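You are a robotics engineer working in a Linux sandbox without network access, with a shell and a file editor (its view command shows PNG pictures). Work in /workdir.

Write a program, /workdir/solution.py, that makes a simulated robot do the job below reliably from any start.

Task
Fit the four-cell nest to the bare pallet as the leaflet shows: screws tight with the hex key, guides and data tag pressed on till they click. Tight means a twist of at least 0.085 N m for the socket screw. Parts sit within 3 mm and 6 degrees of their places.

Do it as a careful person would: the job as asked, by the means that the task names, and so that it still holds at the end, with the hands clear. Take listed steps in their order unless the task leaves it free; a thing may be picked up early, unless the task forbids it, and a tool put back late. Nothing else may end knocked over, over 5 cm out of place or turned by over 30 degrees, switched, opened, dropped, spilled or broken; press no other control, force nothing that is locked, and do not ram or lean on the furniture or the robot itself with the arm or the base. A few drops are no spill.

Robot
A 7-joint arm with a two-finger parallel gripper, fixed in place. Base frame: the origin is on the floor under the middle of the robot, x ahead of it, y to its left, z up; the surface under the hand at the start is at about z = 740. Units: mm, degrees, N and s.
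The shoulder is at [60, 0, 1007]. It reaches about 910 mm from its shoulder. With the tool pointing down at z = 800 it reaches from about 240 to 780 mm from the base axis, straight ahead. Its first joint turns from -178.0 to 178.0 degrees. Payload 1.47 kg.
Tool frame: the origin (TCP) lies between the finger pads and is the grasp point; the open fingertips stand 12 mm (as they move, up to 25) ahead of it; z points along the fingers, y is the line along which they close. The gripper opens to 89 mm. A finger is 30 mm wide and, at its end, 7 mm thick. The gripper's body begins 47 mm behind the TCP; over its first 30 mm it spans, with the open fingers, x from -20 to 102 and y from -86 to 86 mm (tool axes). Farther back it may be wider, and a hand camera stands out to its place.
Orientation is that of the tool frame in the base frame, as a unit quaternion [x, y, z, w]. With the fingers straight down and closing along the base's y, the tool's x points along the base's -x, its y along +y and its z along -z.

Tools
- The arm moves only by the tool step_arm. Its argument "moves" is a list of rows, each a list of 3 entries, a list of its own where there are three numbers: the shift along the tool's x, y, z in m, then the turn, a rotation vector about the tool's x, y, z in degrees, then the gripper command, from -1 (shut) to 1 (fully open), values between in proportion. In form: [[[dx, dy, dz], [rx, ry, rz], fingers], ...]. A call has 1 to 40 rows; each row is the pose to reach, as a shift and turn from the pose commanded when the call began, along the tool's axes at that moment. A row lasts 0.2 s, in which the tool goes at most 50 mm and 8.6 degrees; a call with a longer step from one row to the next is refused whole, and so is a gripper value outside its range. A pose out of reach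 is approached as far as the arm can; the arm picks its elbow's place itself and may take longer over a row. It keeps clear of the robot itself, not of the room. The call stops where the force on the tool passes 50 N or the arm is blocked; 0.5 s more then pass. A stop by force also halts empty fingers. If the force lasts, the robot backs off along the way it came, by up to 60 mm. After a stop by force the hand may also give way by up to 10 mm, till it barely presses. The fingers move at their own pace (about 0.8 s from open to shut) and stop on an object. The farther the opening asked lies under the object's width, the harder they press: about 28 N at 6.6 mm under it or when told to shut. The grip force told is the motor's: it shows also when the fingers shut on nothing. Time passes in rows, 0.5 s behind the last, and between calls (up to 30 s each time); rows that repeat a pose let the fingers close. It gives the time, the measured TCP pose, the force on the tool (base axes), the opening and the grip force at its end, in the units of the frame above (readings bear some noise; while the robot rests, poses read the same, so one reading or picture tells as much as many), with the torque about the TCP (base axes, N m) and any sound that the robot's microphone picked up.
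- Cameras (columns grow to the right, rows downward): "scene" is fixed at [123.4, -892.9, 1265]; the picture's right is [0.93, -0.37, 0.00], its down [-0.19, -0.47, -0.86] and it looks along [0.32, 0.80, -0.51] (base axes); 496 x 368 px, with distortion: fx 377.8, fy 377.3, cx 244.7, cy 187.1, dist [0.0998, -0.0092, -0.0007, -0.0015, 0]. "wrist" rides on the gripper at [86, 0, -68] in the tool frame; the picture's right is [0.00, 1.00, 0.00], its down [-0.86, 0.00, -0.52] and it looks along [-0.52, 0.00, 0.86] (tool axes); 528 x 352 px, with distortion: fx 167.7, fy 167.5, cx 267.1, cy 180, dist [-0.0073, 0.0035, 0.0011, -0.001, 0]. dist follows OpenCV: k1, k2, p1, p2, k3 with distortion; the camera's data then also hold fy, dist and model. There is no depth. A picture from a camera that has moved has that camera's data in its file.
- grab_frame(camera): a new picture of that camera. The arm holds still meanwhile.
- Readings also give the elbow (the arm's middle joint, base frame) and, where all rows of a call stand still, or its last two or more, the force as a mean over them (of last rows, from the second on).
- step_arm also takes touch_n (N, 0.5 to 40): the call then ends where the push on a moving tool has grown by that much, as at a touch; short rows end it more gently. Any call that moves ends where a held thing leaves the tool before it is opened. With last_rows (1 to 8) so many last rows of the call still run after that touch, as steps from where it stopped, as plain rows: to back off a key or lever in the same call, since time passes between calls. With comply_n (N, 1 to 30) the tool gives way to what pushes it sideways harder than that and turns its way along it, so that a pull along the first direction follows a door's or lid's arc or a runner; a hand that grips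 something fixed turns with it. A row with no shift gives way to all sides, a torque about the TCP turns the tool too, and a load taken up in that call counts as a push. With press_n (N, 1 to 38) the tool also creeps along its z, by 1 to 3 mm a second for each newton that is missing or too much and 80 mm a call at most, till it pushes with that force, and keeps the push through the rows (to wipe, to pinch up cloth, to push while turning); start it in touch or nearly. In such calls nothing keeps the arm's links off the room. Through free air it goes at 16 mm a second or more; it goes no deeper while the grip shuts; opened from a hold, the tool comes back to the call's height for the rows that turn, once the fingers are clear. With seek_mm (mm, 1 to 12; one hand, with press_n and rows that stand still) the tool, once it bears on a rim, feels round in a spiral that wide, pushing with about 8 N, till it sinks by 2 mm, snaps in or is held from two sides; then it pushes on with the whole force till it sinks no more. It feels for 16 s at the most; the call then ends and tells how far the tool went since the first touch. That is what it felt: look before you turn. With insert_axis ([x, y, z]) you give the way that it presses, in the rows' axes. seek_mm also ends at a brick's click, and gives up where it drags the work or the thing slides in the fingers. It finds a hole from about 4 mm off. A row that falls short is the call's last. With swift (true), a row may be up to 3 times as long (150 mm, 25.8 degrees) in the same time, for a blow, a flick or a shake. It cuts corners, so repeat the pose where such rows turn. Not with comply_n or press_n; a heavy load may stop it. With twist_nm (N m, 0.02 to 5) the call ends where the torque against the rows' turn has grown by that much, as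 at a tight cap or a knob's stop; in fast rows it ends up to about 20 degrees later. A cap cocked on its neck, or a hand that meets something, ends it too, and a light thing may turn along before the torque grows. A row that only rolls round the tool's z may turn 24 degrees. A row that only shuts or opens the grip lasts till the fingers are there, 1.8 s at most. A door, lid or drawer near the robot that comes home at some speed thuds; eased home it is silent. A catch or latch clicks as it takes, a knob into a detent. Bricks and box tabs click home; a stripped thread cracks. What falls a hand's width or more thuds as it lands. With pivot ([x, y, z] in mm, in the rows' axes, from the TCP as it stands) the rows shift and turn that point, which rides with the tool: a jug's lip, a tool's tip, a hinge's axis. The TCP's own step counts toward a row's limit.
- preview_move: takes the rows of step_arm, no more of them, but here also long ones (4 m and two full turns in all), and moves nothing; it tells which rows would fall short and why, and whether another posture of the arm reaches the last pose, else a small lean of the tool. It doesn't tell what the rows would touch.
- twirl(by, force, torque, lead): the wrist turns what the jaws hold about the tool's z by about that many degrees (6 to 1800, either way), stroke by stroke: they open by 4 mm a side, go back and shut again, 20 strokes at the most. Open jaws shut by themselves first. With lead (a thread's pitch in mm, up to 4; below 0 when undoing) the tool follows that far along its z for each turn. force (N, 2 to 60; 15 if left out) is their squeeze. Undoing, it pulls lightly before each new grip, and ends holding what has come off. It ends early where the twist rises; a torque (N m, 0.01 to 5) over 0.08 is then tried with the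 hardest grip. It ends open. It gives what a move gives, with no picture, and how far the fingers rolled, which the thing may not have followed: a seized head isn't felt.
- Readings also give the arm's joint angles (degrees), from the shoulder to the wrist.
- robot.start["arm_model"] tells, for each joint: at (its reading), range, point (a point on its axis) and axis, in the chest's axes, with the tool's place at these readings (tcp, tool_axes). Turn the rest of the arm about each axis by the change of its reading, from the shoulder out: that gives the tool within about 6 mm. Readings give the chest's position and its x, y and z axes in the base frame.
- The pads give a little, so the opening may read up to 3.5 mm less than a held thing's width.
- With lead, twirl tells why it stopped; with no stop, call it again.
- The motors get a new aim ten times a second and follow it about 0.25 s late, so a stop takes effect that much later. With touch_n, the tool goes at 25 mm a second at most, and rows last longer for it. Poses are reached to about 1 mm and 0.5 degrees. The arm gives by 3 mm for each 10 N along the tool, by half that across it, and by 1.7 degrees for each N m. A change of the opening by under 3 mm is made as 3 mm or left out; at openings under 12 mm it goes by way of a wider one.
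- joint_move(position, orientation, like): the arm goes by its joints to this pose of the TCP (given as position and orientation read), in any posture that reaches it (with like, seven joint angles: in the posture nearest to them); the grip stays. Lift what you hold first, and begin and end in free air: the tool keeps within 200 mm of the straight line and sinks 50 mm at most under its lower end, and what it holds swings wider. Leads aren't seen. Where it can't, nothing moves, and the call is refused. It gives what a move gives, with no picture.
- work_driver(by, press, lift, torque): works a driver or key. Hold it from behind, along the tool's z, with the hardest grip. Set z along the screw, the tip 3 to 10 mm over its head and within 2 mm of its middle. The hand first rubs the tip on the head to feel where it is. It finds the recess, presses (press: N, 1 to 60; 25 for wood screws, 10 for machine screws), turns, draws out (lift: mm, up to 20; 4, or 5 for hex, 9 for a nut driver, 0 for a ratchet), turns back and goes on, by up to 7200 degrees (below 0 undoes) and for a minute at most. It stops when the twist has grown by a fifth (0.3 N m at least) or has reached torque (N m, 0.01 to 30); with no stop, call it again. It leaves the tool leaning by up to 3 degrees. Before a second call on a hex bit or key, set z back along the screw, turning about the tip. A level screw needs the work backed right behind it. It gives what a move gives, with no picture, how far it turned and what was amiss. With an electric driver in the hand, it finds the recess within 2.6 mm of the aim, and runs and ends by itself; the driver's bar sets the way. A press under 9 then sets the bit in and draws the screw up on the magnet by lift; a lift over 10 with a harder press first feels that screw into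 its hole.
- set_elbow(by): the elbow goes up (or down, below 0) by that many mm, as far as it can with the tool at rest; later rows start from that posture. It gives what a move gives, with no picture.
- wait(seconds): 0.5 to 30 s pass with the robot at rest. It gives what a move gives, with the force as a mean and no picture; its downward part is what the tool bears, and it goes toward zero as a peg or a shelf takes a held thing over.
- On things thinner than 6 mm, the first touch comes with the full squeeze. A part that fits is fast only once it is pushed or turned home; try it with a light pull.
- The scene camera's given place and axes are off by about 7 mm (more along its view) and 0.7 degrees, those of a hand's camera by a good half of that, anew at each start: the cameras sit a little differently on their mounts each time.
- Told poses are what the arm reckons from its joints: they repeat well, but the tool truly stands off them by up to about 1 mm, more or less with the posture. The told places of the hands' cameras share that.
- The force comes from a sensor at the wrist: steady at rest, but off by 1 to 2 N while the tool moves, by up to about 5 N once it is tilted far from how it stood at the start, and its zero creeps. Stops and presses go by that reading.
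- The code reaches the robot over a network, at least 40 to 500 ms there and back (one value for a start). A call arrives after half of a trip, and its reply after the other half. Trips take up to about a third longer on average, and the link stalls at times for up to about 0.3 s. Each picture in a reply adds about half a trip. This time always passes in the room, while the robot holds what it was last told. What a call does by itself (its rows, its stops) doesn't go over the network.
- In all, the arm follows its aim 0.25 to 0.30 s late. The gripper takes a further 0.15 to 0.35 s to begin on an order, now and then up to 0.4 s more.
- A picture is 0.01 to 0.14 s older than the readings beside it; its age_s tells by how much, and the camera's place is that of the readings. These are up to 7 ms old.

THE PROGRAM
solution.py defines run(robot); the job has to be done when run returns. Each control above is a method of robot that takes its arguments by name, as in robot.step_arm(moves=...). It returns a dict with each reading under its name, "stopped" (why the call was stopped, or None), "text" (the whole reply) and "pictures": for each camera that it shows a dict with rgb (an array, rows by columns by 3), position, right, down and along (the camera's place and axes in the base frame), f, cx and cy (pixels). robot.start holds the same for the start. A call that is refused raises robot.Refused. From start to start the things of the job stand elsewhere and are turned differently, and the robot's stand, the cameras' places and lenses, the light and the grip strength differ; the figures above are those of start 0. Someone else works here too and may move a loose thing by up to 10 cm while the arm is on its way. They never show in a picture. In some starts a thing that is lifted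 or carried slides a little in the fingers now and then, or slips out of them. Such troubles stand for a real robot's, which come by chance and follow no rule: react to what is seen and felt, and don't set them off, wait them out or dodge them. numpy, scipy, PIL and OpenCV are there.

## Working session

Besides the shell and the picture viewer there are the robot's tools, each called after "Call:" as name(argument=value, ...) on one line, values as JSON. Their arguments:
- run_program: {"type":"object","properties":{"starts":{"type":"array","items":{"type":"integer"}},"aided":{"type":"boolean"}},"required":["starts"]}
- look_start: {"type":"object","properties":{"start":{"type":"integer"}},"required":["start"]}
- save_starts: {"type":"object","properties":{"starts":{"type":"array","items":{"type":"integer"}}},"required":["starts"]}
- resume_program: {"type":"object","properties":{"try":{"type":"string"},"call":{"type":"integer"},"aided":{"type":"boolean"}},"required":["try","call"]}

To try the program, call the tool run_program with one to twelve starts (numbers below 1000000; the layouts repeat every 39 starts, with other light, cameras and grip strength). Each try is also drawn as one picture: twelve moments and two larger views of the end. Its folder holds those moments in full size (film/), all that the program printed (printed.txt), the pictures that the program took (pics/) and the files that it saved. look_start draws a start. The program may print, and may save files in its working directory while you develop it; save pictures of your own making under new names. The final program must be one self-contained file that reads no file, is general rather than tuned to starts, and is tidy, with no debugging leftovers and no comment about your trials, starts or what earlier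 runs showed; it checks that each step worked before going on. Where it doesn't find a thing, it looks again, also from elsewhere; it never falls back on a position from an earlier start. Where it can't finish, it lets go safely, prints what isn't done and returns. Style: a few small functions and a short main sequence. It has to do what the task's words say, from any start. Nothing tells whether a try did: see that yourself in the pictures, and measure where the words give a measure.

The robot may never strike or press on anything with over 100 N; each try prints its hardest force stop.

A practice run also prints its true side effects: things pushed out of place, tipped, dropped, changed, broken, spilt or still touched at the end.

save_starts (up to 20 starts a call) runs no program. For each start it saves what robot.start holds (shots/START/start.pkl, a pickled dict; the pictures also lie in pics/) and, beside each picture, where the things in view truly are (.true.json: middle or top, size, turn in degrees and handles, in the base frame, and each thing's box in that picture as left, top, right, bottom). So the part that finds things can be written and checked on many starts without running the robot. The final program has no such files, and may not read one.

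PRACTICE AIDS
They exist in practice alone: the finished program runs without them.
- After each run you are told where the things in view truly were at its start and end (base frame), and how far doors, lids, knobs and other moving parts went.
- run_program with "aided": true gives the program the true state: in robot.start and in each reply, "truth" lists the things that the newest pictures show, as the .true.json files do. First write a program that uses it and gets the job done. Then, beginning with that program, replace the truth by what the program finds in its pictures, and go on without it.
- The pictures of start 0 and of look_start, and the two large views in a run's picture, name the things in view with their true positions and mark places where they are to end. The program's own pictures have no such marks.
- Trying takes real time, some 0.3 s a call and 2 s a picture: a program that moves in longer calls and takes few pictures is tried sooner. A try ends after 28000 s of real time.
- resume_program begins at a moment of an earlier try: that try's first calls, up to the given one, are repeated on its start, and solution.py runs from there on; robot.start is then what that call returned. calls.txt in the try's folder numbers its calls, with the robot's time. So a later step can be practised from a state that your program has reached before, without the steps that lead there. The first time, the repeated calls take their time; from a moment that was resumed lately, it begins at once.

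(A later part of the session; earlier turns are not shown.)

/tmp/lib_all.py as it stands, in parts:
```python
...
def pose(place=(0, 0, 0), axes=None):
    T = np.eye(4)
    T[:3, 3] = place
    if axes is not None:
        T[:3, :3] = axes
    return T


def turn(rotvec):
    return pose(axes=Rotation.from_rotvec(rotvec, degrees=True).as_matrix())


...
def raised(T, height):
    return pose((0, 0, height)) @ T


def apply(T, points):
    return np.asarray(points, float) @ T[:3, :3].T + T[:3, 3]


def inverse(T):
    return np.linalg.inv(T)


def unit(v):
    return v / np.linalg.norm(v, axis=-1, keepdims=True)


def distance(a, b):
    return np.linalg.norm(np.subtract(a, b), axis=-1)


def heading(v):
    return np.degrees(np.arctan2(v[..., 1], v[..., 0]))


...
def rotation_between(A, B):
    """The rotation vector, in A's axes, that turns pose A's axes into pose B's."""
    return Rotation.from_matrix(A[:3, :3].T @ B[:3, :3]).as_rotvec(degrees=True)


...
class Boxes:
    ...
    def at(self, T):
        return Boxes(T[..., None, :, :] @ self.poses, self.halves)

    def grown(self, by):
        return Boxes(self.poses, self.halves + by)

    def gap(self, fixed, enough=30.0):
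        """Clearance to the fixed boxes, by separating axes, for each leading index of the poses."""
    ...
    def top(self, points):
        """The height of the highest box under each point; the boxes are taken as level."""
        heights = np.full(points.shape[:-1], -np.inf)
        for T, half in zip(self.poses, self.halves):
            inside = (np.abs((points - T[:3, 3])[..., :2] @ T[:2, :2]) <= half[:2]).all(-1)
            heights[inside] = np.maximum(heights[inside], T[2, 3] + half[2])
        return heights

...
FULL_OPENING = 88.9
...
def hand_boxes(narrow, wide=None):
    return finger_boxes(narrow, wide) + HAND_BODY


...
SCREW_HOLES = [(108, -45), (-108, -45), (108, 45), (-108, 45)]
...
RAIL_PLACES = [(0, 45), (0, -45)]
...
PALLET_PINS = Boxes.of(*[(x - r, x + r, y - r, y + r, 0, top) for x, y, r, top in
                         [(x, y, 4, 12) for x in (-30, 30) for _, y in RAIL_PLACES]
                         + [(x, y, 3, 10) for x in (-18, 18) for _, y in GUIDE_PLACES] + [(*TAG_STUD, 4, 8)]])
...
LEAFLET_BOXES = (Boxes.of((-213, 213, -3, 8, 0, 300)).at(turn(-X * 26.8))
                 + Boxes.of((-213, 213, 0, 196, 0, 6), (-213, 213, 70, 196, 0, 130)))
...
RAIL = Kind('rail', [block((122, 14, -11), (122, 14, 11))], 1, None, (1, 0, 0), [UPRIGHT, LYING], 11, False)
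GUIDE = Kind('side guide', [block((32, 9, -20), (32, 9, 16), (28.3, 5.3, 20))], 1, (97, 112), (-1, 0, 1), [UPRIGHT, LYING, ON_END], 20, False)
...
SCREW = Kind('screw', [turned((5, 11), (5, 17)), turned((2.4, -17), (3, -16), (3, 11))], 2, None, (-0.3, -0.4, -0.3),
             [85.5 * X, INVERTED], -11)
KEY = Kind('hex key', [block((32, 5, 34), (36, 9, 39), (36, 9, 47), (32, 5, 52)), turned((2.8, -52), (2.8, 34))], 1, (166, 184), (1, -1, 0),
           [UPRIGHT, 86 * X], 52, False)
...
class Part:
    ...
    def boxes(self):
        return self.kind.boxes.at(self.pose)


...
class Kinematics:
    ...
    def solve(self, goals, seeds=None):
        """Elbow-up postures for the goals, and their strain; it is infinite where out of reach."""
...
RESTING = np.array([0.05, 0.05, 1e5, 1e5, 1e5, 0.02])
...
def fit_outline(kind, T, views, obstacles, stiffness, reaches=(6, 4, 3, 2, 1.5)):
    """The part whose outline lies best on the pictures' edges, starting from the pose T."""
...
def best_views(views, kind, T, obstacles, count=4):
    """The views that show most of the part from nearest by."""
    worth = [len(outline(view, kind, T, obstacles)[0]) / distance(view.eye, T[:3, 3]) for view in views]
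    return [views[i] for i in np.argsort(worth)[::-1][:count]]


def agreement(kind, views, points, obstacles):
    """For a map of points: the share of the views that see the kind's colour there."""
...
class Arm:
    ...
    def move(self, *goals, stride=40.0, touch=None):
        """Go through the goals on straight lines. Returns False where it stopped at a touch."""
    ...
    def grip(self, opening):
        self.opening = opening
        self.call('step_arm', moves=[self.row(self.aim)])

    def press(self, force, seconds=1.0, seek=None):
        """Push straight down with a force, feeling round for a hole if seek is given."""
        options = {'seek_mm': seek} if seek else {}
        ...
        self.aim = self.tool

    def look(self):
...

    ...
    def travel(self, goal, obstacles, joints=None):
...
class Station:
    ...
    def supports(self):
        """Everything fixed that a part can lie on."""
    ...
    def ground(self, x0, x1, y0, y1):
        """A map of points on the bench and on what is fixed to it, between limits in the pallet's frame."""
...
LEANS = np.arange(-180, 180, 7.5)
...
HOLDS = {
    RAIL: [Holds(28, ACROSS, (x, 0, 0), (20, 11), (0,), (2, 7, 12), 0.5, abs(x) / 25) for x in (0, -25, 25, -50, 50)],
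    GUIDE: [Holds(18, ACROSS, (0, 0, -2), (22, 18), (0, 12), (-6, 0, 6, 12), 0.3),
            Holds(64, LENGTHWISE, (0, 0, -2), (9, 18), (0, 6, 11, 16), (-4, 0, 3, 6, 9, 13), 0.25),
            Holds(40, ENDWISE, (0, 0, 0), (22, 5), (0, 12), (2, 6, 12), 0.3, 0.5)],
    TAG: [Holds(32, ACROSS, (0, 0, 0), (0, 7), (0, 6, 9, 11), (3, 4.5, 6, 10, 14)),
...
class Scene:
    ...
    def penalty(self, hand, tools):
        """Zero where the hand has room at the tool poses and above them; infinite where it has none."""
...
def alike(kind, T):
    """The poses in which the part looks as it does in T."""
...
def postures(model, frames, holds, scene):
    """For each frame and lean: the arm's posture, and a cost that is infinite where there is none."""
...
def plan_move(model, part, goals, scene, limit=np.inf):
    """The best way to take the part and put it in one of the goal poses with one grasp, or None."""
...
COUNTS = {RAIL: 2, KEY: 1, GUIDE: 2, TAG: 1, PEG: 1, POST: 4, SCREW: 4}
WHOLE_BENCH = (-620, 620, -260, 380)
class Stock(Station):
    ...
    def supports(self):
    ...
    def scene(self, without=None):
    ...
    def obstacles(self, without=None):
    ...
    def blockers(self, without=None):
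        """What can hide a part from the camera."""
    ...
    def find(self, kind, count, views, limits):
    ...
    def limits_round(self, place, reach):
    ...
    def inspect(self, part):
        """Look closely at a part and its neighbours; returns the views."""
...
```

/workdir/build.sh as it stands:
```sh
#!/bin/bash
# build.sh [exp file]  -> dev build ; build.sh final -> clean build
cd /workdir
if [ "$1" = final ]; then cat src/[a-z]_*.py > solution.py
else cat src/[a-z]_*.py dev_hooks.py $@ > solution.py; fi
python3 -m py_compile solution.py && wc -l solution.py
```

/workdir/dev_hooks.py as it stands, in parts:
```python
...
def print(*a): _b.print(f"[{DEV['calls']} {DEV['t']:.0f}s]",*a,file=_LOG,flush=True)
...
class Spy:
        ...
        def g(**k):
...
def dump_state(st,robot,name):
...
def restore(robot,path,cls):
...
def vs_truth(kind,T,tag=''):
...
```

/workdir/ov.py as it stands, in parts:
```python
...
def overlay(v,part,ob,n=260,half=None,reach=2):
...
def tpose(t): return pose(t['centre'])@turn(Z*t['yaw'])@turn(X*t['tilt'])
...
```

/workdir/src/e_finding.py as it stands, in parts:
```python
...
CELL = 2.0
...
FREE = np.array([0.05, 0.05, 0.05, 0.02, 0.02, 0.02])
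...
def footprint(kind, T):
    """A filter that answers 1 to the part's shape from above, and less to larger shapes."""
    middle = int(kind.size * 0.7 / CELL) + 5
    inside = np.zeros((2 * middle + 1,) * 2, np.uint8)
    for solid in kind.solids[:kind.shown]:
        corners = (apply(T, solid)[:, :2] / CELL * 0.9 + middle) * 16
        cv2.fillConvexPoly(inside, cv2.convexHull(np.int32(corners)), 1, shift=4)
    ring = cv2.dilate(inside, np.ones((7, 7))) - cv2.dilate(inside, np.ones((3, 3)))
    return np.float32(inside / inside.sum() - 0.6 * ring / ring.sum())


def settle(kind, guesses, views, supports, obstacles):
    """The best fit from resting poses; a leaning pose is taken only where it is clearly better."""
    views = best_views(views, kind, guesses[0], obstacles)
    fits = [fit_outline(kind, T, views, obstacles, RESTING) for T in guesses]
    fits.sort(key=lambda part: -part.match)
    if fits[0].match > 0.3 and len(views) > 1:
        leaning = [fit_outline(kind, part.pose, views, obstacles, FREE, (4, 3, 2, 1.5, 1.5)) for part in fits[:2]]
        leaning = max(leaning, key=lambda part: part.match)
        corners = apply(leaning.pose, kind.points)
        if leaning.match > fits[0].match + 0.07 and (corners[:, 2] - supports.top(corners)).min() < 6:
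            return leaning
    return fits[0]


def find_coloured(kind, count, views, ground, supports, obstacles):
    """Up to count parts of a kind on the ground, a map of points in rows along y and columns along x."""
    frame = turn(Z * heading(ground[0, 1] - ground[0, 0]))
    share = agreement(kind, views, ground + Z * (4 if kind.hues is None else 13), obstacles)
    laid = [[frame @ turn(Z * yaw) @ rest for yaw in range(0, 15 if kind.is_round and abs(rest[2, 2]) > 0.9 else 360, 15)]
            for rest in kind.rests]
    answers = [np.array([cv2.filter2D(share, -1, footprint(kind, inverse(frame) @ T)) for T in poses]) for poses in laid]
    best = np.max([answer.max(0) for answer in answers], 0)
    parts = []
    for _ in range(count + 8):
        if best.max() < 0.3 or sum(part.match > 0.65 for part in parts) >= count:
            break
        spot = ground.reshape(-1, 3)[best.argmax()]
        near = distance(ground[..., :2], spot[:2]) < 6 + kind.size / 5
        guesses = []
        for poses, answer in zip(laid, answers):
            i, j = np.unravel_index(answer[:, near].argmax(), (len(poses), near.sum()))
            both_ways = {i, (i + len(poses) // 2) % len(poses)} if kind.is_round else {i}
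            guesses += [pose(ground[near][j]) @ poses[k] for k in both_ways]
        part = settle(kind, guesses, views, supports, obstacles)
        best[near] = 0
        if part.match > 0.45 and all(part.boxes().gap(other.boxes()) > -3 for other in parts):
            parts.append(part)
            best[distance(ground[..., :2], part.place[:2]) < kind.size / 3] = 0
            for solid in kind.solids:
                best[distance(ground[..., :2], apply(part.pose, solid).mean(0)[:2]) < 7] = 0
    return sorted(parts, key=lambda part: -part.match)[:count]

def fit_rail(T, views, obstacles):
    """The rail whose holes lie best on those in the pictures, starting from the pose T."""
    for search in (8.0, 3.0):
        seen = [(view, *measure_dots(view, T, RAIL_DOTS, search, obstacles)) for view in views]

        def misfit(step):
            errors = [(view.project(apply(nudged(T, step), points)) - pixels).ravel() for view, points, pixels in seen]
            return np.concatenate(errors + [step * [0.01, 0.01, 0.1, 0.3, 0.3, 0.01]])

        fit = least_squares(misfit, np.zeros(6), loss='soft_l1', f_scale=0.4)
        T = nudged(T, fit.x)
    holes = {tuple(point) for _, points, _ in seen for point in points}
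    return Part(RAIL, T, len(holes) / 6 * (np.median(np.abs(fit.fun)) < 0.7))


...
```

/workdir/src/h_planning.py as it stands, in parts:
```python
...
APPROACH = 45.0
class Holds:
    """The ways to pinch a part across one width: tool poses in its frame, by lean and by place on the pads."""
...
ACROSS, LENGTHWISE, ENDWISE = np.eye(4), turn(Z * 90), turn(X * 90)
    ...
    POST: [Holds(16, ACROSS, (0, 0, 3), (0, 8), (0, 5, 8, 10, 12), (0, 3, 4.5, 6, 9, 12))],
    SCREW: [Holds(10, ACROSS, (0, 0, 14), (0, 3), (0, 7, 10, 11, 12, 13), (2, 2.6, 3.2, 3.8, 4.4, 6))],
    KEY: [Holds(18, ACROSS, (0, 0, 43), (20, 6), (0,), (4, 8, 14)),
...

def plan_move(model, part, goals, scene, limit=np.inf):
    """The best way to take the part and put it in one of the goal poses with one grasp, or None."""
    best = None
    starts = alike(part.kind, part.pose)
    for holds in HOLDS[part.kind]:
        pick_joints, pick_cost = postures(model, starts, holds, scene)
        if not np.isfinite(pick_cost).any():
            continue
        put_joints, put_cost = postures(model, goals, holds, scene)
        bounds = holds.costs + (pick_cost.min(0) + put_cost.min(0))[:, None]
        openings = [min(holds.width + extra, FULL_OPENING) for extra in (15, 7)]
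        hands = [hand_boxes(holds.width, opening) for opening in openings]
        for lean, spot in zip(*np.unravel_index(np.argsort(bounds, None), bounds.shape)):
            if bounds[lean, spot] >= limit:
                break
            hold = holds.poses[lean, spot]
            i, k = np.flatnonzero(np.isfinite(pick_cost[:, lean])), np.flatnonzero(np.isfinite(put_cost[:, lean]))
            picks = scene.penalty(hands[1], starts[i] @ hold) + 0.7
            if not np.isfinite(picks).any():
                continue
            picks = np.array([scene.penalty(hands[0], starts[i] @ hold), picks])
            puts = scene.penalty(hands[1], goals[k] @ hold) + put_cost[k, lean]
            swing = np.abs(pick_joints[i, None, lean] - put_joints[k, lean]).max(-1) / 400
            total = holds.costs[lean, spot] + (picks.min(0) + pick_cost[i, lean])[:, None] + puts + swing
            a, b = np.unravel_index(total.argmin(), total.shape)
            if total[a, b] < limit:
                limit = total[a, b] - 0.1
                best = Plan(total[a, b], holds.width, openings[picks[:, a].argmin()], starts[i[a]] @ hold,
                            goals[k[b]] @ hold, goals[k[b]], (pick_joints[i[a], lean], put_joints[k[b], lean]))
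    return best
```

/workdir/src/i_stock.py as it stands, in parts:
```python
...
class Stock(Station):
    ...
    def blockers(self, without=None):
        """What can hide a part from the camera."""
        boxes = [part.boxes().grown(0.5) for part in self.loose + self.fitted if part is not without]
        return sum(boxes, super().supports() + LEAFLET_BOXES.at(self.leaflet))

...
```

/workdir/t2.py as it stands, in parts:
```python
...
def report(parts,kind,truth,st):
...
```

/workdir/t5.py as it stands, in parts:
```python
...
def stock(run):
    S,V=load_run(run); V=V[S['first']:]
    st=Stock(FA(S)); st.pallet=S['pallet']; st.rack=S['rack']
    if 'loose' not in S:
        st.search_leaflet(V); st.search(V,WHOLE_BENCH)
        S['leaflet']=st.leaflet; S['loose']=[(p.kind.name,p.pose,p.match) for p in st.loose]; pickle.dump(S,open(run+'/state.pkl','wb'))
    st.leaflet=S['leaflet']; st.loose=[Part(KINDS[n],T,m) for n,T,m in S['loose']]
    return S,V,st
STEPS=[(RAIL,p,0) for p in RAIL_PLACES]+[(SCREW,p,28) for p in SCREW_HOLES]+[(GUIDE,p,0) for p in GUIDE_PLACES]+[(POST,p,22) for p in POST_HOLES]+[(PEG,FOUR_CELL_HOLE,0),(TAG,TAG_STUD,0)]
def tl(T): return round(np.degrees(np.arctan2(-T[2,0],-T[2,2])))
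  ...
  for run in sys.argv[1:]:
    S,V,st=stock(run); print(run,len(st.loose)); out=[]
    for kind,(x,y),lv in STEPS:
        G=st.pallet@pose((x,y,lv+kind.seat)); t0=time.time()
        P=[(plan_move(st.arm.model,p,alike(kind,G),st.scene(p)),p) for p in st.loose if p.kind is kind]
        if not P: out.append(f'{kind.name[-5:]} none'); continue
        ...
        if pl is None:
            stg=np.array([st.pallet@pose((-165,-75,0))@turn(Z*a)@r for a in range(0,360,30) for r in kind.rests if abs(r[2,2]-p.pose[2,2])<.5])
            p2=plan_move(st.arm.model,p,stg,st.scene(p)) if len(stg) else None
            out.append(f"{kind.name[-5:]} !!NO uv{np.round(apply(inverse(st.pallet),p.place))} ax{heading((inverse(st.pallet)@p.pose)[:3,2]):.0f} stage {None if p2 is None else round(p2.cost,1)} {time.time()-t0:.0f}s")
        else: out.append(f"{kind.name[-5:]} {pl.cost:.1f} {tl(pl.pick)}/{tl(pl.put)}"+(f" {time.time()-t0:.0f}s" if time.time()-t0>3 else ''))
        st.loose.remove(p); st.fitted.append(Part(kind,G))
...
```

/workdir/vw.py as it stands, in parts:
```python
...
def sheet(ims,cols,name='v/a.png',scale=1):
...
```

```bash
cd /workdir; cat > t6.py <<'EOF'
from t5 import *
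S,V,st=stock('runs/010_start0')
for p in RAIL_PLACES: st.fitted.append(Part(RAIL,st.pallet@pose((*p,11))))
p=[p for p in st.loose if p.kind is SCREW][2]
sc=st.scene(p); H=HOLDS[SCREW][0]
G=alike(SCREW,st.pallet@pose((108,-45,17))); starts=alike(SCREW,p.pose)
print(plan_move(st.arm.model,p,G,sc))
a,ca=postures(st.arm.model,starts,H,sc); l=16; i=ca[:,l].argmin(); print(LEANS[l],H.costs[l])
hand=hand_boxes(10,17); T=starts[i]@H.poses[l]
print(sc.penalty(hand,T)); print(np.array([sc.penalty(hand,t[None])[0] for t in T]))
EOF
python3 t6.py | cut -c1-200
```

```text
None
-60.0 [0.71 0.37 0.14 0.02 0.   0.   0.88 0.55 0.32 0.2  0.17 0.17 0.88 0.55 0.32 0.2  0.17 0.17 0.96 0.62 0.39 0.27 0.25 0.25 0.96 0.62 0.39 0.27 0.25 0.25 0.98 0.65 0.43
 0.4  0.4  0.4  1.11 0.77 0.54 0.42 0.4  0.4  1.01 0.75 0.72 0.72 0.72 0.72 1.42 1.09 0.86 0.74 0.72 0.72 1.21 1.17 1.17 1.17 1.17 1.17  inf 1.54 1.31 1.19 1.17 1.17]
[inf inf inf inf inf inf inf inf inf inf inf inf inf inf inf inf inf inf inf inf inf inf inf inf  0.  0. inf inf inf inf inf inf inf inf inf inf  0.  0.  0. inf inf inf
 inf inf inf inf inf inf  0.  0.  0.  0. inf inf inf inf inf inf inf inf  0.  0.  0.  0. inf inf]
[inf inf inf inf inf inf inf inf inf inf inf inf inf inf inf inf inf inf inf inf inf inf inf inf  0.  0. inf inf inf inf inf inf inf inf inf inf  0.  0.  0. inf inf inf
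 inf inf inf inf inf inf  0.  0.  0.  0. inf inf inf inf inf inf inf inf  0.  0.  0.  0. inf inf]
```

```bash
cd /workdir; cat > t6.py <<'EOF'
from t5 import *
from ov import overlay,tpose
ims=[]
for run in ('runs/009_start1','runs/009_start3','runs/009_start4','runs/009_start6'):
    S,V,st=stock(run)
    for t in S['truth']:
        if t['name']=='side guide' and not any(distance(p.place,t['centre'])<5 for p in st.loose):
            ob=st.blockers(); T=tpose(t); W=best_views(V,GUIDE,T,ob); p=fit_outline(GUIDE,T,W,ob,RESTING); print(run,t['centre'],p.match,p.place,[ (q.place,q.match) for q in st.loose if q.kind is GUIDE])
            G=st.ground(*st.limits_round(T[:3,3],65)); sh=agreement(GUIDE,V,G+13*Z,ob)
            ims+=[overlay(v,p,ob) for v in W[:3]]+[cv2.resize(np.dstack([sh*255]*3),(260,260))]
sheet(ims,8,scale=.7)
EOF
python3 t6.py | cut -c1-200
```

```text
runs/009_start1 [358.0, -262.0, 749.0] 0.7752921652796011 [ 356.22 -261.96  749.  ] [(array([ 339.94, -402.2 ,  748.84]), np.float64(0.6194879805397472))]
runs/009_start3 [316.0, 210.0, 749.0] 0.699176237287407 [315.81 210.04 749.  ] [(array([314.11,  44.95, 748.94]), np.float64(0.7309353214828611))]
runs/009_start4 [299.0, 273.0, 749.0] 0.6949184130241235 [299.11 271.81 749.  ] [(array([142.35, 461.28, 750.32]), np.float64(0.7034498007110815))]
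runs/009_start6 [347.0, 176.0, 749.0] 0.8007812024606737 [347.05 176.33 749.  ] [(array([201.32, 318.6 , 749.24]), np.float64(0.9089573861925879))]
```

View /workdir/v/a.png

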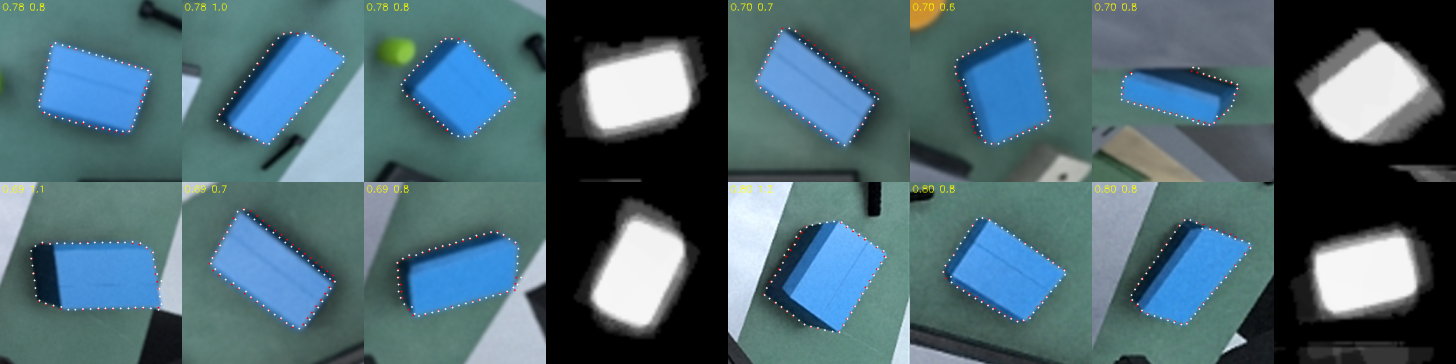

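```bash
cd /workdir; cat > t6.py <<'EOF'
from t5 import *
import lib
o=lib.settle
def s2(kind,g,*a):
    p=o(kind,g,*a); print('  ',np.round(g[0][:3,3]),p.place,round(p.match,2),round(p.pose[2,2],2)); return p
lib.settle=s2
for run in ('runs/009_start1','runs/009_start6'):
    S,V,st=stock(run); st.loose=[p for p in st.loose if p.kind in(RAIL,KEY)]
    print([t['centre'] for t in S['truth'] if t['name']=='side guide']); st.find(GUIDE,2,V,WHOLE_BENCH)
EOF
python3 t6.py | cut -c1-200
```

```text
[[343.0, -401.0, 749.0], [358.0, -262.0, 749.0]]
   [ 324. -383.  760.] [ 339.94 -402.2   748.84] 0.62 -0.0
   [ 362. -413.  760.] [ 357.27 -399.33  748.84] 0.24 0.0
   [ 350. -287.  760.] [ 339.76 -271.84  748.84] 0.25 -0.0
   [ 344. -253.  760.] [ 370.88 -251.54  748.84] 0.29 0.0
   [ 368. -271.  760.] [ 363.65 -263.45  759.84] 0.33 1.0
   [ 344. -253.  760.] [ 346.53 -259.74  759.84] 0.24 1.0
   [ 324. -383.  760.] [ 341.12 -400.9   748.84] 0.69 -0.0
   [ 362. -413.  760.] [ 357.27 -399.33  748.84] 0.24 0.0
   [ 328. -405.  760.] [ 335.16 -407.15  741.96] 0.74 0.98
   [ 370. -269.  760.] [ 363.62 -263.46  759.84] 0.33 1.0
[[202.0, 318.0, 749.0], [347.0, 176.0, 749.0]]
   [356. 187. 760.] [353.9  180.44 760.24] 0.4 1.0
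   [360. 180. 760.] [353.87 180.44 760.24] 0.4 1.0
   [203. 335. 760.] [201.32 318.6  749.24] 0.91 0.0
   [189. 326. 760.] [201.24 318.61 749.24] 0.88 0.0
   [201. 302. 760.] [201.24 318.61 749.24] 0.88 0.0
   [360. 180. 760.] [353.87 180.44 760.24] 0.4 1.0
   [333. 173. 760.] [339.44 171.54 760.24] 0.23 1.0
   [203. 335. 760.] [201.61 318.88 749.24] 0.76 0.0
   [197. 306. 760.] [201.24 318.61 749.24] 0.88 0.0
   [334. 169. 760.] [364.31 171.64 749.24] 0.31 -0.0
```

```bash
cd /workdir; python3 - <<'EOF'
s=open('src/e_finding.py').read()
s=s.replace("corners = (apply(T, solid)[:, :2] / CELL * 0.9 + middle) * 16","corners = apply(T, solid)[:, :2]\n        corners = ((corners - unit(corners - corners.mean(0))) / CELL + middle) * 16")
a=s.index("def settle("); b=s.index("def fit_rail(")
s=s[:a]+'''def settle(kind, guesses, views, supports, obstacles):
    """The best fit from resting poses; a leaning pose is taken only where it is clearly better."""
    views = best_views(views, kind, guesses[0], obstacles)
    fits = sorted((fit_outline(kind, T, views, obstacles, RESTING) for T in guesses), key=lambda part: -part.match)
    if fits[0].match > 0.3 and len(views) > 1:
        for part in fits[:2]:
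            fits.append(fit_outline(kind, part.pose, views, obstacles, FREE, (4, 3, 2, 1.5, 1.5)))
            fits[-1].match -= 0.06
    for part in fits:
        points = apply(part.pose, kind.points)
        if (points[:, 2] - supports.grown([-2.5, -2.5, 0]).top(points)).min() < -2.5:
            part.match = 0.0
    return max(fits, key=lambda part: part.match)


def find_coloured(kind, count, views, ground, supports, obstacles):
    """Up to count parts of a kind on the ground, a map of points in rows along y and columns along x."""
    frame = turn(Z * heading(ground[0, 1] - ground[0, 0]))
    share = agreement(kind, views, ground + Z * (4 if kind.hues is None else 13), obstacles)
    laid = [[turn(Z * yaw) @ rest for yaw in range(0, 15 if kind.is_round and abs(rest[2, 2]) > 0.9 else 360, 15)]
            for rest in kind.rests]
    answers = [np.array([cv2.filter2D(share, -1, footprint(kind, T)) for T in poses]) for poses in laid]
    best = np.max([answer.max(0) for answer in answers], 0)
    parts = []
    for _ in range(count + 8):
        if best.max() < 0.3 or sum(part.match > 0.65 for part in parts) >= count:
            break
        away = distance(ground[..., :2], ground.reshape(-1, 3)[best.argmax(), :2])
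        near = away < 0.4 * kind.size
        guesses = []
        for poses, answer in zip(laid, answers):
            i, j = np.unravel_index(answer[:, near].argmax(), (len(poses), near.sum()))
            guesses += [pose(ground[near][j]) @ frame @ poses[k] for k in {i, (i + len(poses) // 2) % len(poses)}]
        part = settle(kind, guesses, views, supports, obstacles)
        best[away < 0.3 * kind.size] = 0
        if part.match > 0.45 and all(part.boxes().gap(other.boxes()) > -4 for other in parts):
            parts.append(part)
            covered = cv2.convexHull(np.int32(apply(inverse(pose(ground[0, 0]) @ frame) @ part.pose, kind.points)[:, :2] / CELL))
            covered = cv2.dilate(cv2.fillConvexPoly(np.zeros(best.shape), covered, 1), np.ones((5, 5))) > 0
            for answer in answers + [best]:
                answer[..., covered] = 0
    return sorted(parts, key=lambda part: -part.match)[:count]


'''+s[b:]
open('src/e_finding.py','w').write(s)
s=open('src/h_planning.py').read()
s=s.replace("def plan_move(model, part, goals, scene, limit=np.inf):","def plan_move(model, part, goals, goal_costs, scene, limit=np.inf):")
s=s.replace("        bounds = holds.costs","        put_cost += goal_costs[:, None]\n        bounds = holds.costs").replace("limit = total[a, b] - 0.1","limit = total[a, b] - 0.25")
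open('src/h_planning.py','w').write(s)
s=open('t5.py').read()
s=s.replace("if 'loose' not in S:","if 'loose' not in S or os.environ.get('RE'):")
s=s.replace("P=[(plan_move(st.arm.model,p,alike(kind,G),st.scene(p)),p)","E=((0,0),(7,.2),(11,.5),(15,1.2)) if kind is SCREW else ((0,0),); GG=np.vstack([alike(kind,raised(G,h)) for h,c in E]); GC=np.repeat([c for h,c in E],len(GG)//len(E))\n        P=[(plan_move(st.arm.model,p,GG,GC,st.scene(p)),p)").replace("p,stg,st.scene(p))","p,stg,np.zeros(len(stg)),st.scene(p))")
s=s.replace("print(run,len(st.loose))","print(run,len(st.loose),[r for k in COUNTS for r in [report([p for p in st.loose if p.kind is k],k,S['truth'],st)] if '!!' in r])")
s=s.replace("for kind,(x,y),lv in STEPS:","for kind,(x,y),lv in STEPS[:int(os.environ.get('N',20))]:")
open('t5.py','w').write(s)
EOF
RE=1 N=8 python3 t5.py runs/010_start0 runs/009_start[1-7] runs/008_start9 | cut -c1-520
```

```text
runs/010_start0 15 []
    rail 1.2 -7/-7 | rail 1.2 7/7 | screw 3.6 25/-60 | screw 3.7 26/-60 | screw !!NO uv[221. 237. -26.] ax-161 stage None 1s | screw !!NO uv[422.   0. -22.] ax102 stage None 0s | guide 3.8 36/-53 | guide !!NO uv[-253. -175.  -21.] ax-61 stage 1.0 0s
runs/009_start1 15 []
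    rail 1.3 -7/-7 | rail 1.3 -7/-7 | screw 2.7 -48/38 3s | screw 2.9 48/-38 | screw !!NO uv[373. 191. -27.] ax112 stage None 1s | screw !!NO uv[432.  45. -25.] ax-129 stage None 1s | guide !!NO uv[ 217. -184.  -21.] ax77 stage 1.2 0s | guide 4.0 38/-53
runs/009_start2 15 ['rail 2/2 1.00/2.1 !!1.00/2.6[[1.85 0.77 1.64] tilt 0 vs 0 uv [-398.6   119.53  -18.  ]]']
    rail 1.2 7/7 | rail 1.3 -8/-7 | screw 4.6 25/-60 | screw !!NO uv[254.  86. -26.] ax-113 stage None 1s | screw !!NO uv[460.  41. -26.] ax-98 stage None 1s | screw !!NO uv[363.  89. -24.] ax71 stage None 0s | guide 3.7 -60/30 | guide !!NO uv[  63. -203.  -21.] ax-81 stage 1.6 0s
runs/009_start3 15 []
    rail 1.2 7/7 | rail 1.2 7/7 | screw 4.6 25/-60 | screw !!NO uv[ 219. -194.  -26.] ax-121 stage None 1s | screw !!NO uv[337.  90. -24.] ax75 stage None 1s | screw !!NO uv[ 306. -112.  -24.] ax-25 stage None 0s | guide !!NO uv[ -40. -178.  -21.] ax99 stage 2.6 0s | guide !!NO uv[-206. -177.  -21.] ax52 stage 0.9 0s
runs/009_start4 15 []
    rail 1.3 -7/-7 | rail 2.9 -30/-30 | screw 2.3 -63/22 | screw 4.8 25/-60 | screw !!NO uv[259. -98. -24.] ax149 stage None 1s | screw !!NO uv[359. -66. -22.] ax-94 stage None 0s | guide 5.3 -67/22 | guide 3.7 -38/53
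runs/009_start5 15 []
    rail 1.2 -8/-7 | rail 1.3 -7/-7 | screw 2.7 48/-38 | screw !!NO uv[282. 227. -26.] ax-170 stage None 2s | screw !!NO uv[301.  92. -24.] ax126 stage None 1s | screw !!NO uv[438.  24. -24.] ax51 stage None 0s | guide !!NO uv[  71. -214.  -21.] ax-118 stage 2.4 0s | guide !!NO uv[-211. -172.  -20.] ax119 stage 1.5 0s
runs/009_start6 15 []
    rail 1.2 -7/-7 | rail 1.4 -15/-15 | screw 2.1 18/-68 | screw 3.5 25/-60 | screw 4.1 25/-60 | screw !!NO uv[242. -10. -26.] ax55 stage None 0s | guide !!NO uv[ -78. -174.  -21.] ax-90 stage 1.0 0s | guide 4.0 30/-60
runs/009_start7 15 []
    rail 1.2 -7/-7 | rail 1.2 8/7 | screw 2.6 -55/30 | screw !!NO uv[474. -87. -26.] ax29 stage None 1s | screw !!NO uv[ 119. -162.  -26.] ax-106 stage None 1s | screw !!NO uv[424. 159. -26.] ax27 stage None 0s | guide !!NO uv[ 234. -197.  -21.] ax104 stage 1.0 0s | guide !!NO uv[  52. -164.  -21.] ax88 stage 2.7 0s
runs/008_start9 14 [' post 4/4 0.87/0.7 0.77/0.3 !!0.73/8.2[[-0.7  -0.85  8.09] tilt 178 vs 0 uv [424.37  89.06  -5.85]] 0.71/0.9']
    rail 1.2 -7/-7 | rail 3.2 -30/-30 | screw 2.6 -48/38 | screw 2.7 48/-38 | screw !!NO uv[ 276. -188.  -26.] ax115 stage None 1s | screw none | guide 0.2 7/7 | guide 3.6 45/-45
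```

```bash
cd /workdir; python3 - <<'EOF'
s=open('src/e_finding.py').read()
s=s.replace('''        if (points[:, 2] - supports.grown([-2.5, -2.5, 0]).top(points)).min() < -2.5:
''','''        sunk = (points[:, 2] - supports.grown([-2.5, -2.5, 0]).top(points)).min() < -2.5
        if sunk or part.boxes().gap(obstacles) > 3.5:
''')
open('src/e_finding.py','w').write(s)
s=open('src/i_stock.py').read()
s=s.replace("super().supports() + LEAFLET_BOXES.at(self.leaflet))","super().supports() + PALLET_PINS.at(self.pallet) + LEAFLET_BOXES.at(self.leaflet))")
open('src/i_stock.py','w').write(s)
s=open('t5.py').read()
s=s.replace("stg=np.array([st.pallet@pose((-165,-75,0))@turn(Z*a)@r for a in range(0,360,30) for r in kind.rests if abs(r[2,2]-p.pose[2,2])<.5])","stg=np.vstack([alike(kind,st.pallet@pose((-165,-75,0))@turn(Z*a)@r) for a in range(0,360,45) for r in kind.rests[:2]])")
open('t5.py','w').write(s)
EOF
RE=1 N=6 python3 t5.py runs/010_start0 runs/009_start[1-7] runs/008_start9 | cut -c1-520 | sed 's/rail [0-9. /-]*| //g'; python3 vw.py runs/008_start9 "[-6,-5,-4]"
```

```text
runs/010_start0 15 []
    screw 3.6 25/-60 | screw 3.7 26/-60 | screw !!NO uv[221. 237. -26.] ax-161 stage None 2s | screw !!NO uv[422.   0. -22.] ax102 stage None 1s
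runs/009_start1 15 []
    screw 2.7 -48/38 | screw 2.9 48/-38 | screw !!NO uv[373. 191. -27.] ax112 stage None 1s | screw !!NO uv[432.  45. -25.] ax-129 stage None 1s
runs/009_start2 15 ['rail 2/2 1.00/2.1 !!1.00/2.6[[1.85 0.77 1.64] tilt 0 vs 0 uv [-398.6   119.53  -18.  ]]']
    screw 4.6 25/-60 | screw !!NO uv[254.  86. -26.] ax-113 stage None 3s | screw !!NO uv[460.  41. -26.] ax-98 stage 1.5 3s | screw !!NO uv[363.  89. -24.] ax71 stage 2.6 2s
runs/009_start3 15 []
    screw 4.6 25/-60 | screw !!NO uv[ 219. -194.  -26.] ax-121 stage 0.2 2s | screw !!NO uv[337.  90. -24.] ax75 stage 1.1 2s | screw !!NO uv[ 306. -112.  -24.] ax-25 stage None 2s
runs/009_start4 15 []
    screw 2.3 -63/22 | screw 4.8 25/-60 | screw !!NO uv[259. -98. -24.] ax149 stage None 2s | screw !!NO uv[359. -66. -22.] ax-94 stage None 1s
runs/009_start5 15 []
    screw 2.7 48/-38 | screw !!NO uv[282. 227. -26.] ax-170 stage None 3s | screw !!NO uv[301.  92. -24.] ax126 stage 2.1 2s | screw !!NO uv[438.  24. -24.] ax51 stage 3.3 1s
runs/009_start6 15 []
    screw 2.1 18/-68 | screw 3.5 25/-60 | screw 4.1 25/-60 | screw !!NO uv[242. -10. -26.] ax55 stage None 1s
runs/009_start7 15 []
    screw 2.6 -55/30 | screw !!NO uv[474. -87. -26.] ax29 stage 0.2 1s | screw !!NO uv[ 119. -162.  -26.] ax-106 stage 0.5 1s | screw !!NO uv[424. 159. -26.] ax27 stage 1.6 1s
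runs/008_start9 14 [' post 4/4 0.87/0.7 0.77/0.3 0.71/0.9 !!0.58/4.0[[-0.62 -0.59  3.94] tilt 0 vs 0 uv [424.25  89.3  -10.  ]]']
    screw 2.6 -48/38 | screw 2.7 48/-38 | screw !!NO uv[ 276. -188.  -26.] ax115 stage 1.4 2s | screw none
```

View /workdir/v/a.png

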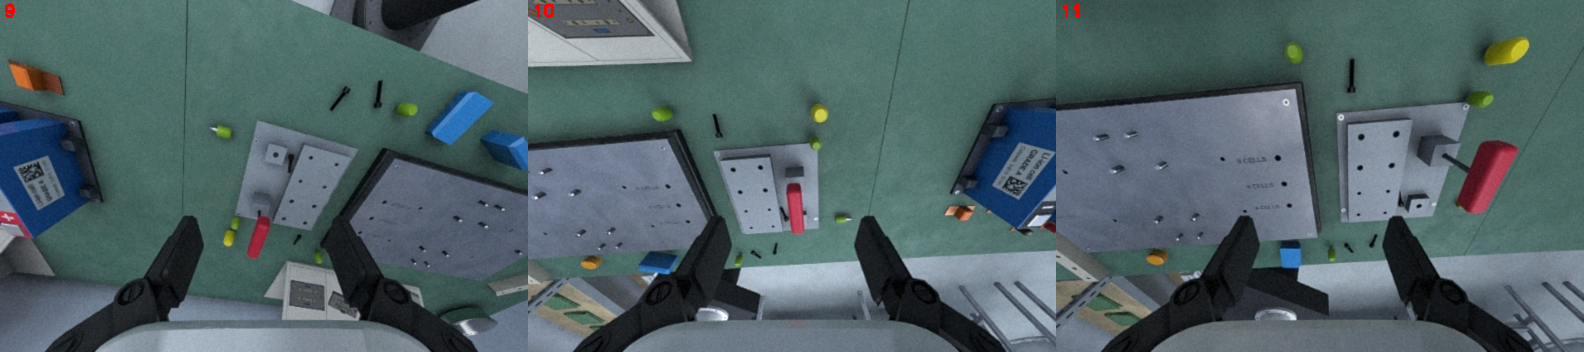

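```bash
cd /workdir; python3 - <<'EOF'
s=open('src/h_planning.py').read()
s=s.replace('''    SCREW: [Holds(10, ACROSS, (0, 0, 14), (0, 3), (0, 7, 10, 11, 12, 13), (2, 2.6, 3.2, 3.8, 4.4, 6))],''','''    SCREW: [Holds(10, ACROSS, (0, 0, 14), (0, 3), (0, 7, 10, 11, 12, 13), (1.4, 2, 2.6, 3.2, 3.8, 4.4, 6)),
            Holds(10, ACROSS, (0, 0, 2), (0, 4), (0, 7, 11, 13), (1, 1.6, 2.2, 2.8, 3.4), extra=1.5),
            Holds(34, ENDWISE, (0, 0, 0), (0, 0), (0, 7, 10, 12, 13), (1, 1.6, 2.2, 2.8, 3.4), extra=1.5)]
    + [Holds(34 * np.sin(np.radians(a)) + 8 * np.cos(np.radians(a)), turn(X * a), (0, 0, 0), (0, 0), (0, 4), (1.6, 2.2, 2.8, 3.4), extra=2.5) for a in (-70, -45, -22, 22, 45, 70)],''')
open('src/h_planning.py','w').write(s)
s=open('t5.py').read()
s=s.replace("round(p2.cost,1)}","(round(p2.cost,1),round(p2.width),tl(p2.pick))}").replace("{pl.cost:.1f} {tl","{pl.cost:.1f} w{pl.width:.0f} {tl")
open('t5.py','w').write(s)
EOF
N=6 python3 t5.py runs/010_start0 runs/009_start[1-7] runs/008_start9 | cut -c1-520 | sed 's/rail [0-9w. /-]*| //g; s/np.float64//g' | grep screw
```

```text
    screw 3.6 w10 25/-60 6s | screw 3.7 w10 26/-60 5s | screw !!NO uv[221. 237. -26.] ax-161 stage ((5.5), 35, -7) 9s | screw !!NO uv[422.   0. -22.] ax102 stage ((5.5), 34, 7) 8s
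    screw 2.7 w10 -48/38 7s | screw 2.9 w10 48/-38 5s | screw !!NO uv[373. 191. -27.] ax112 stage None 8s | screw !!NO uv[432.  45. -25.] ax-129 stage None 6s
    screw 4.6 w10 25/-60 6s | screw !!NO uv[254.  86. -26.] ax-113 stage ((4.7), 34, 0) 11s | screw !!NO uv[460.  41. -26.] ax-98 stage ((1.5), 10, -5) 8s | screw !!NO uv[363.  89. -24.] ax71 stage ((2.6), 10, -2) 6s
    screw 4.6 w10 25/-60 6s | screw !!NO uv[ 219. -194.  -26.] ax-121 stage ((0.2), 10, 5) 9s | screw !!NO uv[337.  90. -24.] ax75 stage ((1.1), 10, 5) 8s | screw !!NO uv[ 306. -112.  -24.] ax-25 stage None 8s
    screw 2.3 w10 -63/22 5s | screw 4.8 w10 25/-60 4s | screw !!NO uv[259. -98. -24.] ax149 stage None 7s | screw !!NO uv[359. -66. -22.] ax-94 stage None 5s
    screw 2.7 w10 48/-38 5s | screw !!NO uv[282. 227. -26.] ax-170 stage ((1.6), 10, 12) 7s | screw !!NO uv[301.  92. -24.] ax126 stage ((2.1), 10, -3) 6s | screw !!NO uv[438.  24. -24.] ax51 stage ((3.4), 10, 20) 5s
    screw 2.1 w10 18/-68 4s | screw 3.5 w10 25/-60 3s | screw 4.1 w10 25/-60 | screw !!NO uv[242. -10. -26.] ax55 stage ((4.7), -5, -4) 5s
    screw 2.6 w10 -55/30 3s | screw !!NO uv[474. -87. -26.] ax29 stage ((0.2), 10, 3) 5s | screw !!NO uv[ 119. -162.  -26.] ax-106 stage ((0.5), 10, 5) 5s | screw !!NO uv[424. 159. -26.] ax27 stage ((1.6), 10, -27) 4s
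    screw 2.6 w10 -48/38 4s | screw 2.7 w10 48/-38 | screw !!NO uv[ 276. -188.  -26.] ax115 stage ((1.4), 10, 5) 6s | screw none
```

```bash
cd /workdir; python3 - <<'EOF'
s=open('src/h_planning.py').read()
a=s.index("\n    + [Holds(34 * np.sin"); b=s.index("\n    KEY:")
s=s[:a]+","+s[b:]
open('src/h_planning.py','w').write(s)
EOF
cat > exp_1.py <<'EOF'
def goals_for(st,kind,xy,lv):
    G=st.pallet@pose((*xy,lv+kind.seat))
    E=((0,0),(7,.2),(11,.5),(15,1.2)) if kind is SCREW else ((0,0),)
    GG=np.vstack([alike(kind,raised(G,h)) for h,c in E]); return G,GG,np.repeat([c for h,c in E],len(GG)//len(E))
def tl(T): return round(np.degrees(np.arctan2(-T[2,0],-T[2,2])))
def pick(st,part,plan):
    arm=st.arm
    arm.travel(raised(plan.pick,APPROACH),st.obstacles(),arm.model.solve(raised(plan.pick,APPROACH),plan.joints[0])[0][0])
    arm.grip(plan.opening); print('opening',plan.opening,arm.width)
    v=arm.look(); f=fit_rail(part.pose,[v],st.blockers(part)) if part.kind is RAIL else fit_outline(part.kind,part.pose,[v],st.blockers(part),RESTING); print('approach fit',f.place-part.place,f.match); vs_truth(part.kind,part.pose,'before')
    arm.move(raised(plan.pick,14))
    floor=hand_boxes(plan.width,plan.opening).at(plan.pick).gap(st.supports())
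    if floor<2:
        r=arm.move(raised(plan.pick,-floor-2),stride=1.5,touch=2); print('floor',floor,r,arm.tool[2,3]-plan.pick[2,3]+floor)
        arm.move(raised(arm.aim,0.8))
    else: print('floor',floor,arm.move(plan.pick,stride=4,touch=3))
    arm.grip(0); print('width',arm.width,'tool-plan',arm.tool[:3,3]-plan.pick[:3,3],arm.force)
    arm.held_width=arm.width; arm.load=Part(part.kind,inverse(plan.pick)@part.pose); st.loose.remove(part)
    arm.move(raised(arm.aim,APPROACH),stride=20)
def inhand(st,tag):
    arm=st.arm; v=arm.look(); T=v.tool@arm.load.pose; vs_truth(arm.load.kind,T,tag)
    v.hand=v.hand.grown(-1.5)
    f=fit_rail(T,[v],st.blockers()) if arm.load.kind is RAIL else fit_outline(arm.load.kind,T,[v],st.blockers(),FREE*20,(3,2,1.5))
    print('    inhand fit',v.index,apply(inverse(v.tool),f.place)-apply(inverse(v.tool),T[:3,3]),rotation_between(inverse(v.tool)@T,inverse(v.tool)@f.pose),round(f.match,2))
def put(st,plan,entry,force):
    arm=st.arm; kind=arm.load.kind
    up=raised(plan.put,entry+30)
    arm.travel(up,st.obstacles(),arm.model.solve(up,plan.joints[1])[0][0])
    arm.move(raised(plan.put,entry+5)); inhand(st,'hover')
    r=arm.move(raised(plan.put,-1.5 if kind is not SCREW else 0),stride=2,touch=3); left=arm.tool[2,3]-plan.put[2,3]; print('down',r,left,arm.force)
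    if left>2.5:
        arm.press(10,1,seek=4); print('after seek',arm.tool[:3,3]-plan.put[:3,3],arm.force)
    if force: arm.press(force,1.6); print('after press',arm.tool[:3,3]-plan.put[:3,3],arm.force)
    arm.load=None; arm.grip(plan.width+8); arm.move(raised(arm.aim,APPROACH),stride=20)
def do(st,kind,xy,lv,entry,force,which=None):
    G,GG,GC=goals_for(st,kind,xy,lv)
    P=[(plan_move(st.arm.model,p,GG,GC,st.scene(p)),p) for p in st.loose if p.kind is kind]
    pl,p=min(P,key=lambda c:np.inf if c[0] is None else c[0].cost)
    st.inspect(p); pl=plan_move(st.arm.model,p,GG,GC,st.scene(p))
    print('==',kind.name,'cost',pl.cost,'tilts',tl(pl.pick),tl(pl.put),'raise',pl.goal[2,3]-G[2,3],'match',p.match)
    pick(st,p,pl); inhand(st,'lifted'); put(st,pl,entry-(pl.goal[2,3]-G[2,3]),force)
    st.fitted.append(Part(kind,G)); st.arm.grip(FULL_OPENING); st.arm.look(); vs_truth(kind,G,'END')
    dump_state(st,st.arm.robot,f"state{DEV['calls']}.pkl")
EOF
cat > exp_run.py <<'EOF'
def run(robot):
    robot=Spy(robot); st=restore(robot,'/workdir/runs/010_start0/state.pkl',Stock)
    for xy in RAIL_PLACES: do(st,RAIL,xy,0,12,10)
    for xy in SCREW_HOLES[:2]: do(st,SCREW,xy,28,22,0)
EOF
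./build.sh exp_1.py exp_run.py; tail -3 runs/010_start0/calls.txt | cut -c1-200
```

```text
1319 solution.py
29 48.9 s grab_frame
30 54.3 s joint_move
31 54.6 s grab_frame
```

Call:
resume_program(try="010_start0", call=31, aided=true)

```text
start 0: the program ran to its end; ended at 237 s after 94 calls; force stops 0; side effects: none; picture: runs/011_start0/film.png
truly, at the start (base frame, mm): nest rail middle [519.0, 174.0, 751.0], turned 4.0 degrees; stop post middle [311.0, -234.0, 756.0], turned 119.0 degrees; stop post middle [311.0, -291.0, 756.0], turned -89.0 degrees; nest rail middle [511.0, 317.0, 751.0], turned -4.0 degrees; stop post middle [657.0, -139.0, 756.0], turned 44.0 degrees; stop post middle [457.0, -456.0, 760.0], turned -85.0 degrees; coding peg middle [340.0, -381.0, 759.0], turned -109.0 degrees; side guide middle [317.0, 158.0, 749.0], turned -61.0 degrees; socket screw middle [729.0, -316.0, 744.0], turned 1.0 degrees; socket screw middle [492.0, -517.0, 748.0], turned -168.0 degrees; side guide middle [310.0, -96.0, 749.0], turned 179.0 degrees; socket screw middle [314.0, -510.0, 744.0], turned -126.0 degrees; socket screw middle [312.0, -329.0, 744.0], turned 171.0 degrees; data tag middle [321.0, 8.0, 748.0], turned 53.0 degrees; bare pallet middle [492.0, -95.0, 761.0], turned -90.0 degrees; leaflet middle [797.0, -40.0, 873.0], turned -93.0 degrees
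truly, at the end (base frame, mm): nest rail middle [447.0, -95.0, 781.0], turned -90.0 degrees; stop post middle [311.0, -234.0, 756.0], turned 119.0 degrees; stop post middle [311.0, -291.0, 756.0], turned -89.0 degrees; nest rail middle [537.0, -95.0, 781.0], turned -90.0 degrees; stop post middle [657.0, -139.0, 756.0], turned 44.0 degrees; stop post middle [457.0, -456.0, 760.0], turned -85.0 degrees; coding peg middle [340.0, -381.0, 759.0], turned -109.0 degrees; side guide middle [317.0, 158.0, 749.0], turned -61.0 degrees; socket screw middle [729.0, -316.0, 744.0], turned 1.0 degrees; socket screw middle [492.0, -517.0, 748.0], turned -168.0 degrees; side guide middle [310.0, -96.0, 749.0], turned 179.0 degrees; socket screw middle [447.0, 13.0, 786.0], turned -72.0 degrees; socket screw middle [447.0, -203.0, 786.0], turned 84.0 degrees; data tag middle [321.0, 8.0, 748.0], turned 53.0 degrees; bare pallet middle [492.0, -95.0, 761.0], turned -90.0 degrees; leaflet middle [797.0, -40.0, 873.0], turned -93.0 degrees
```

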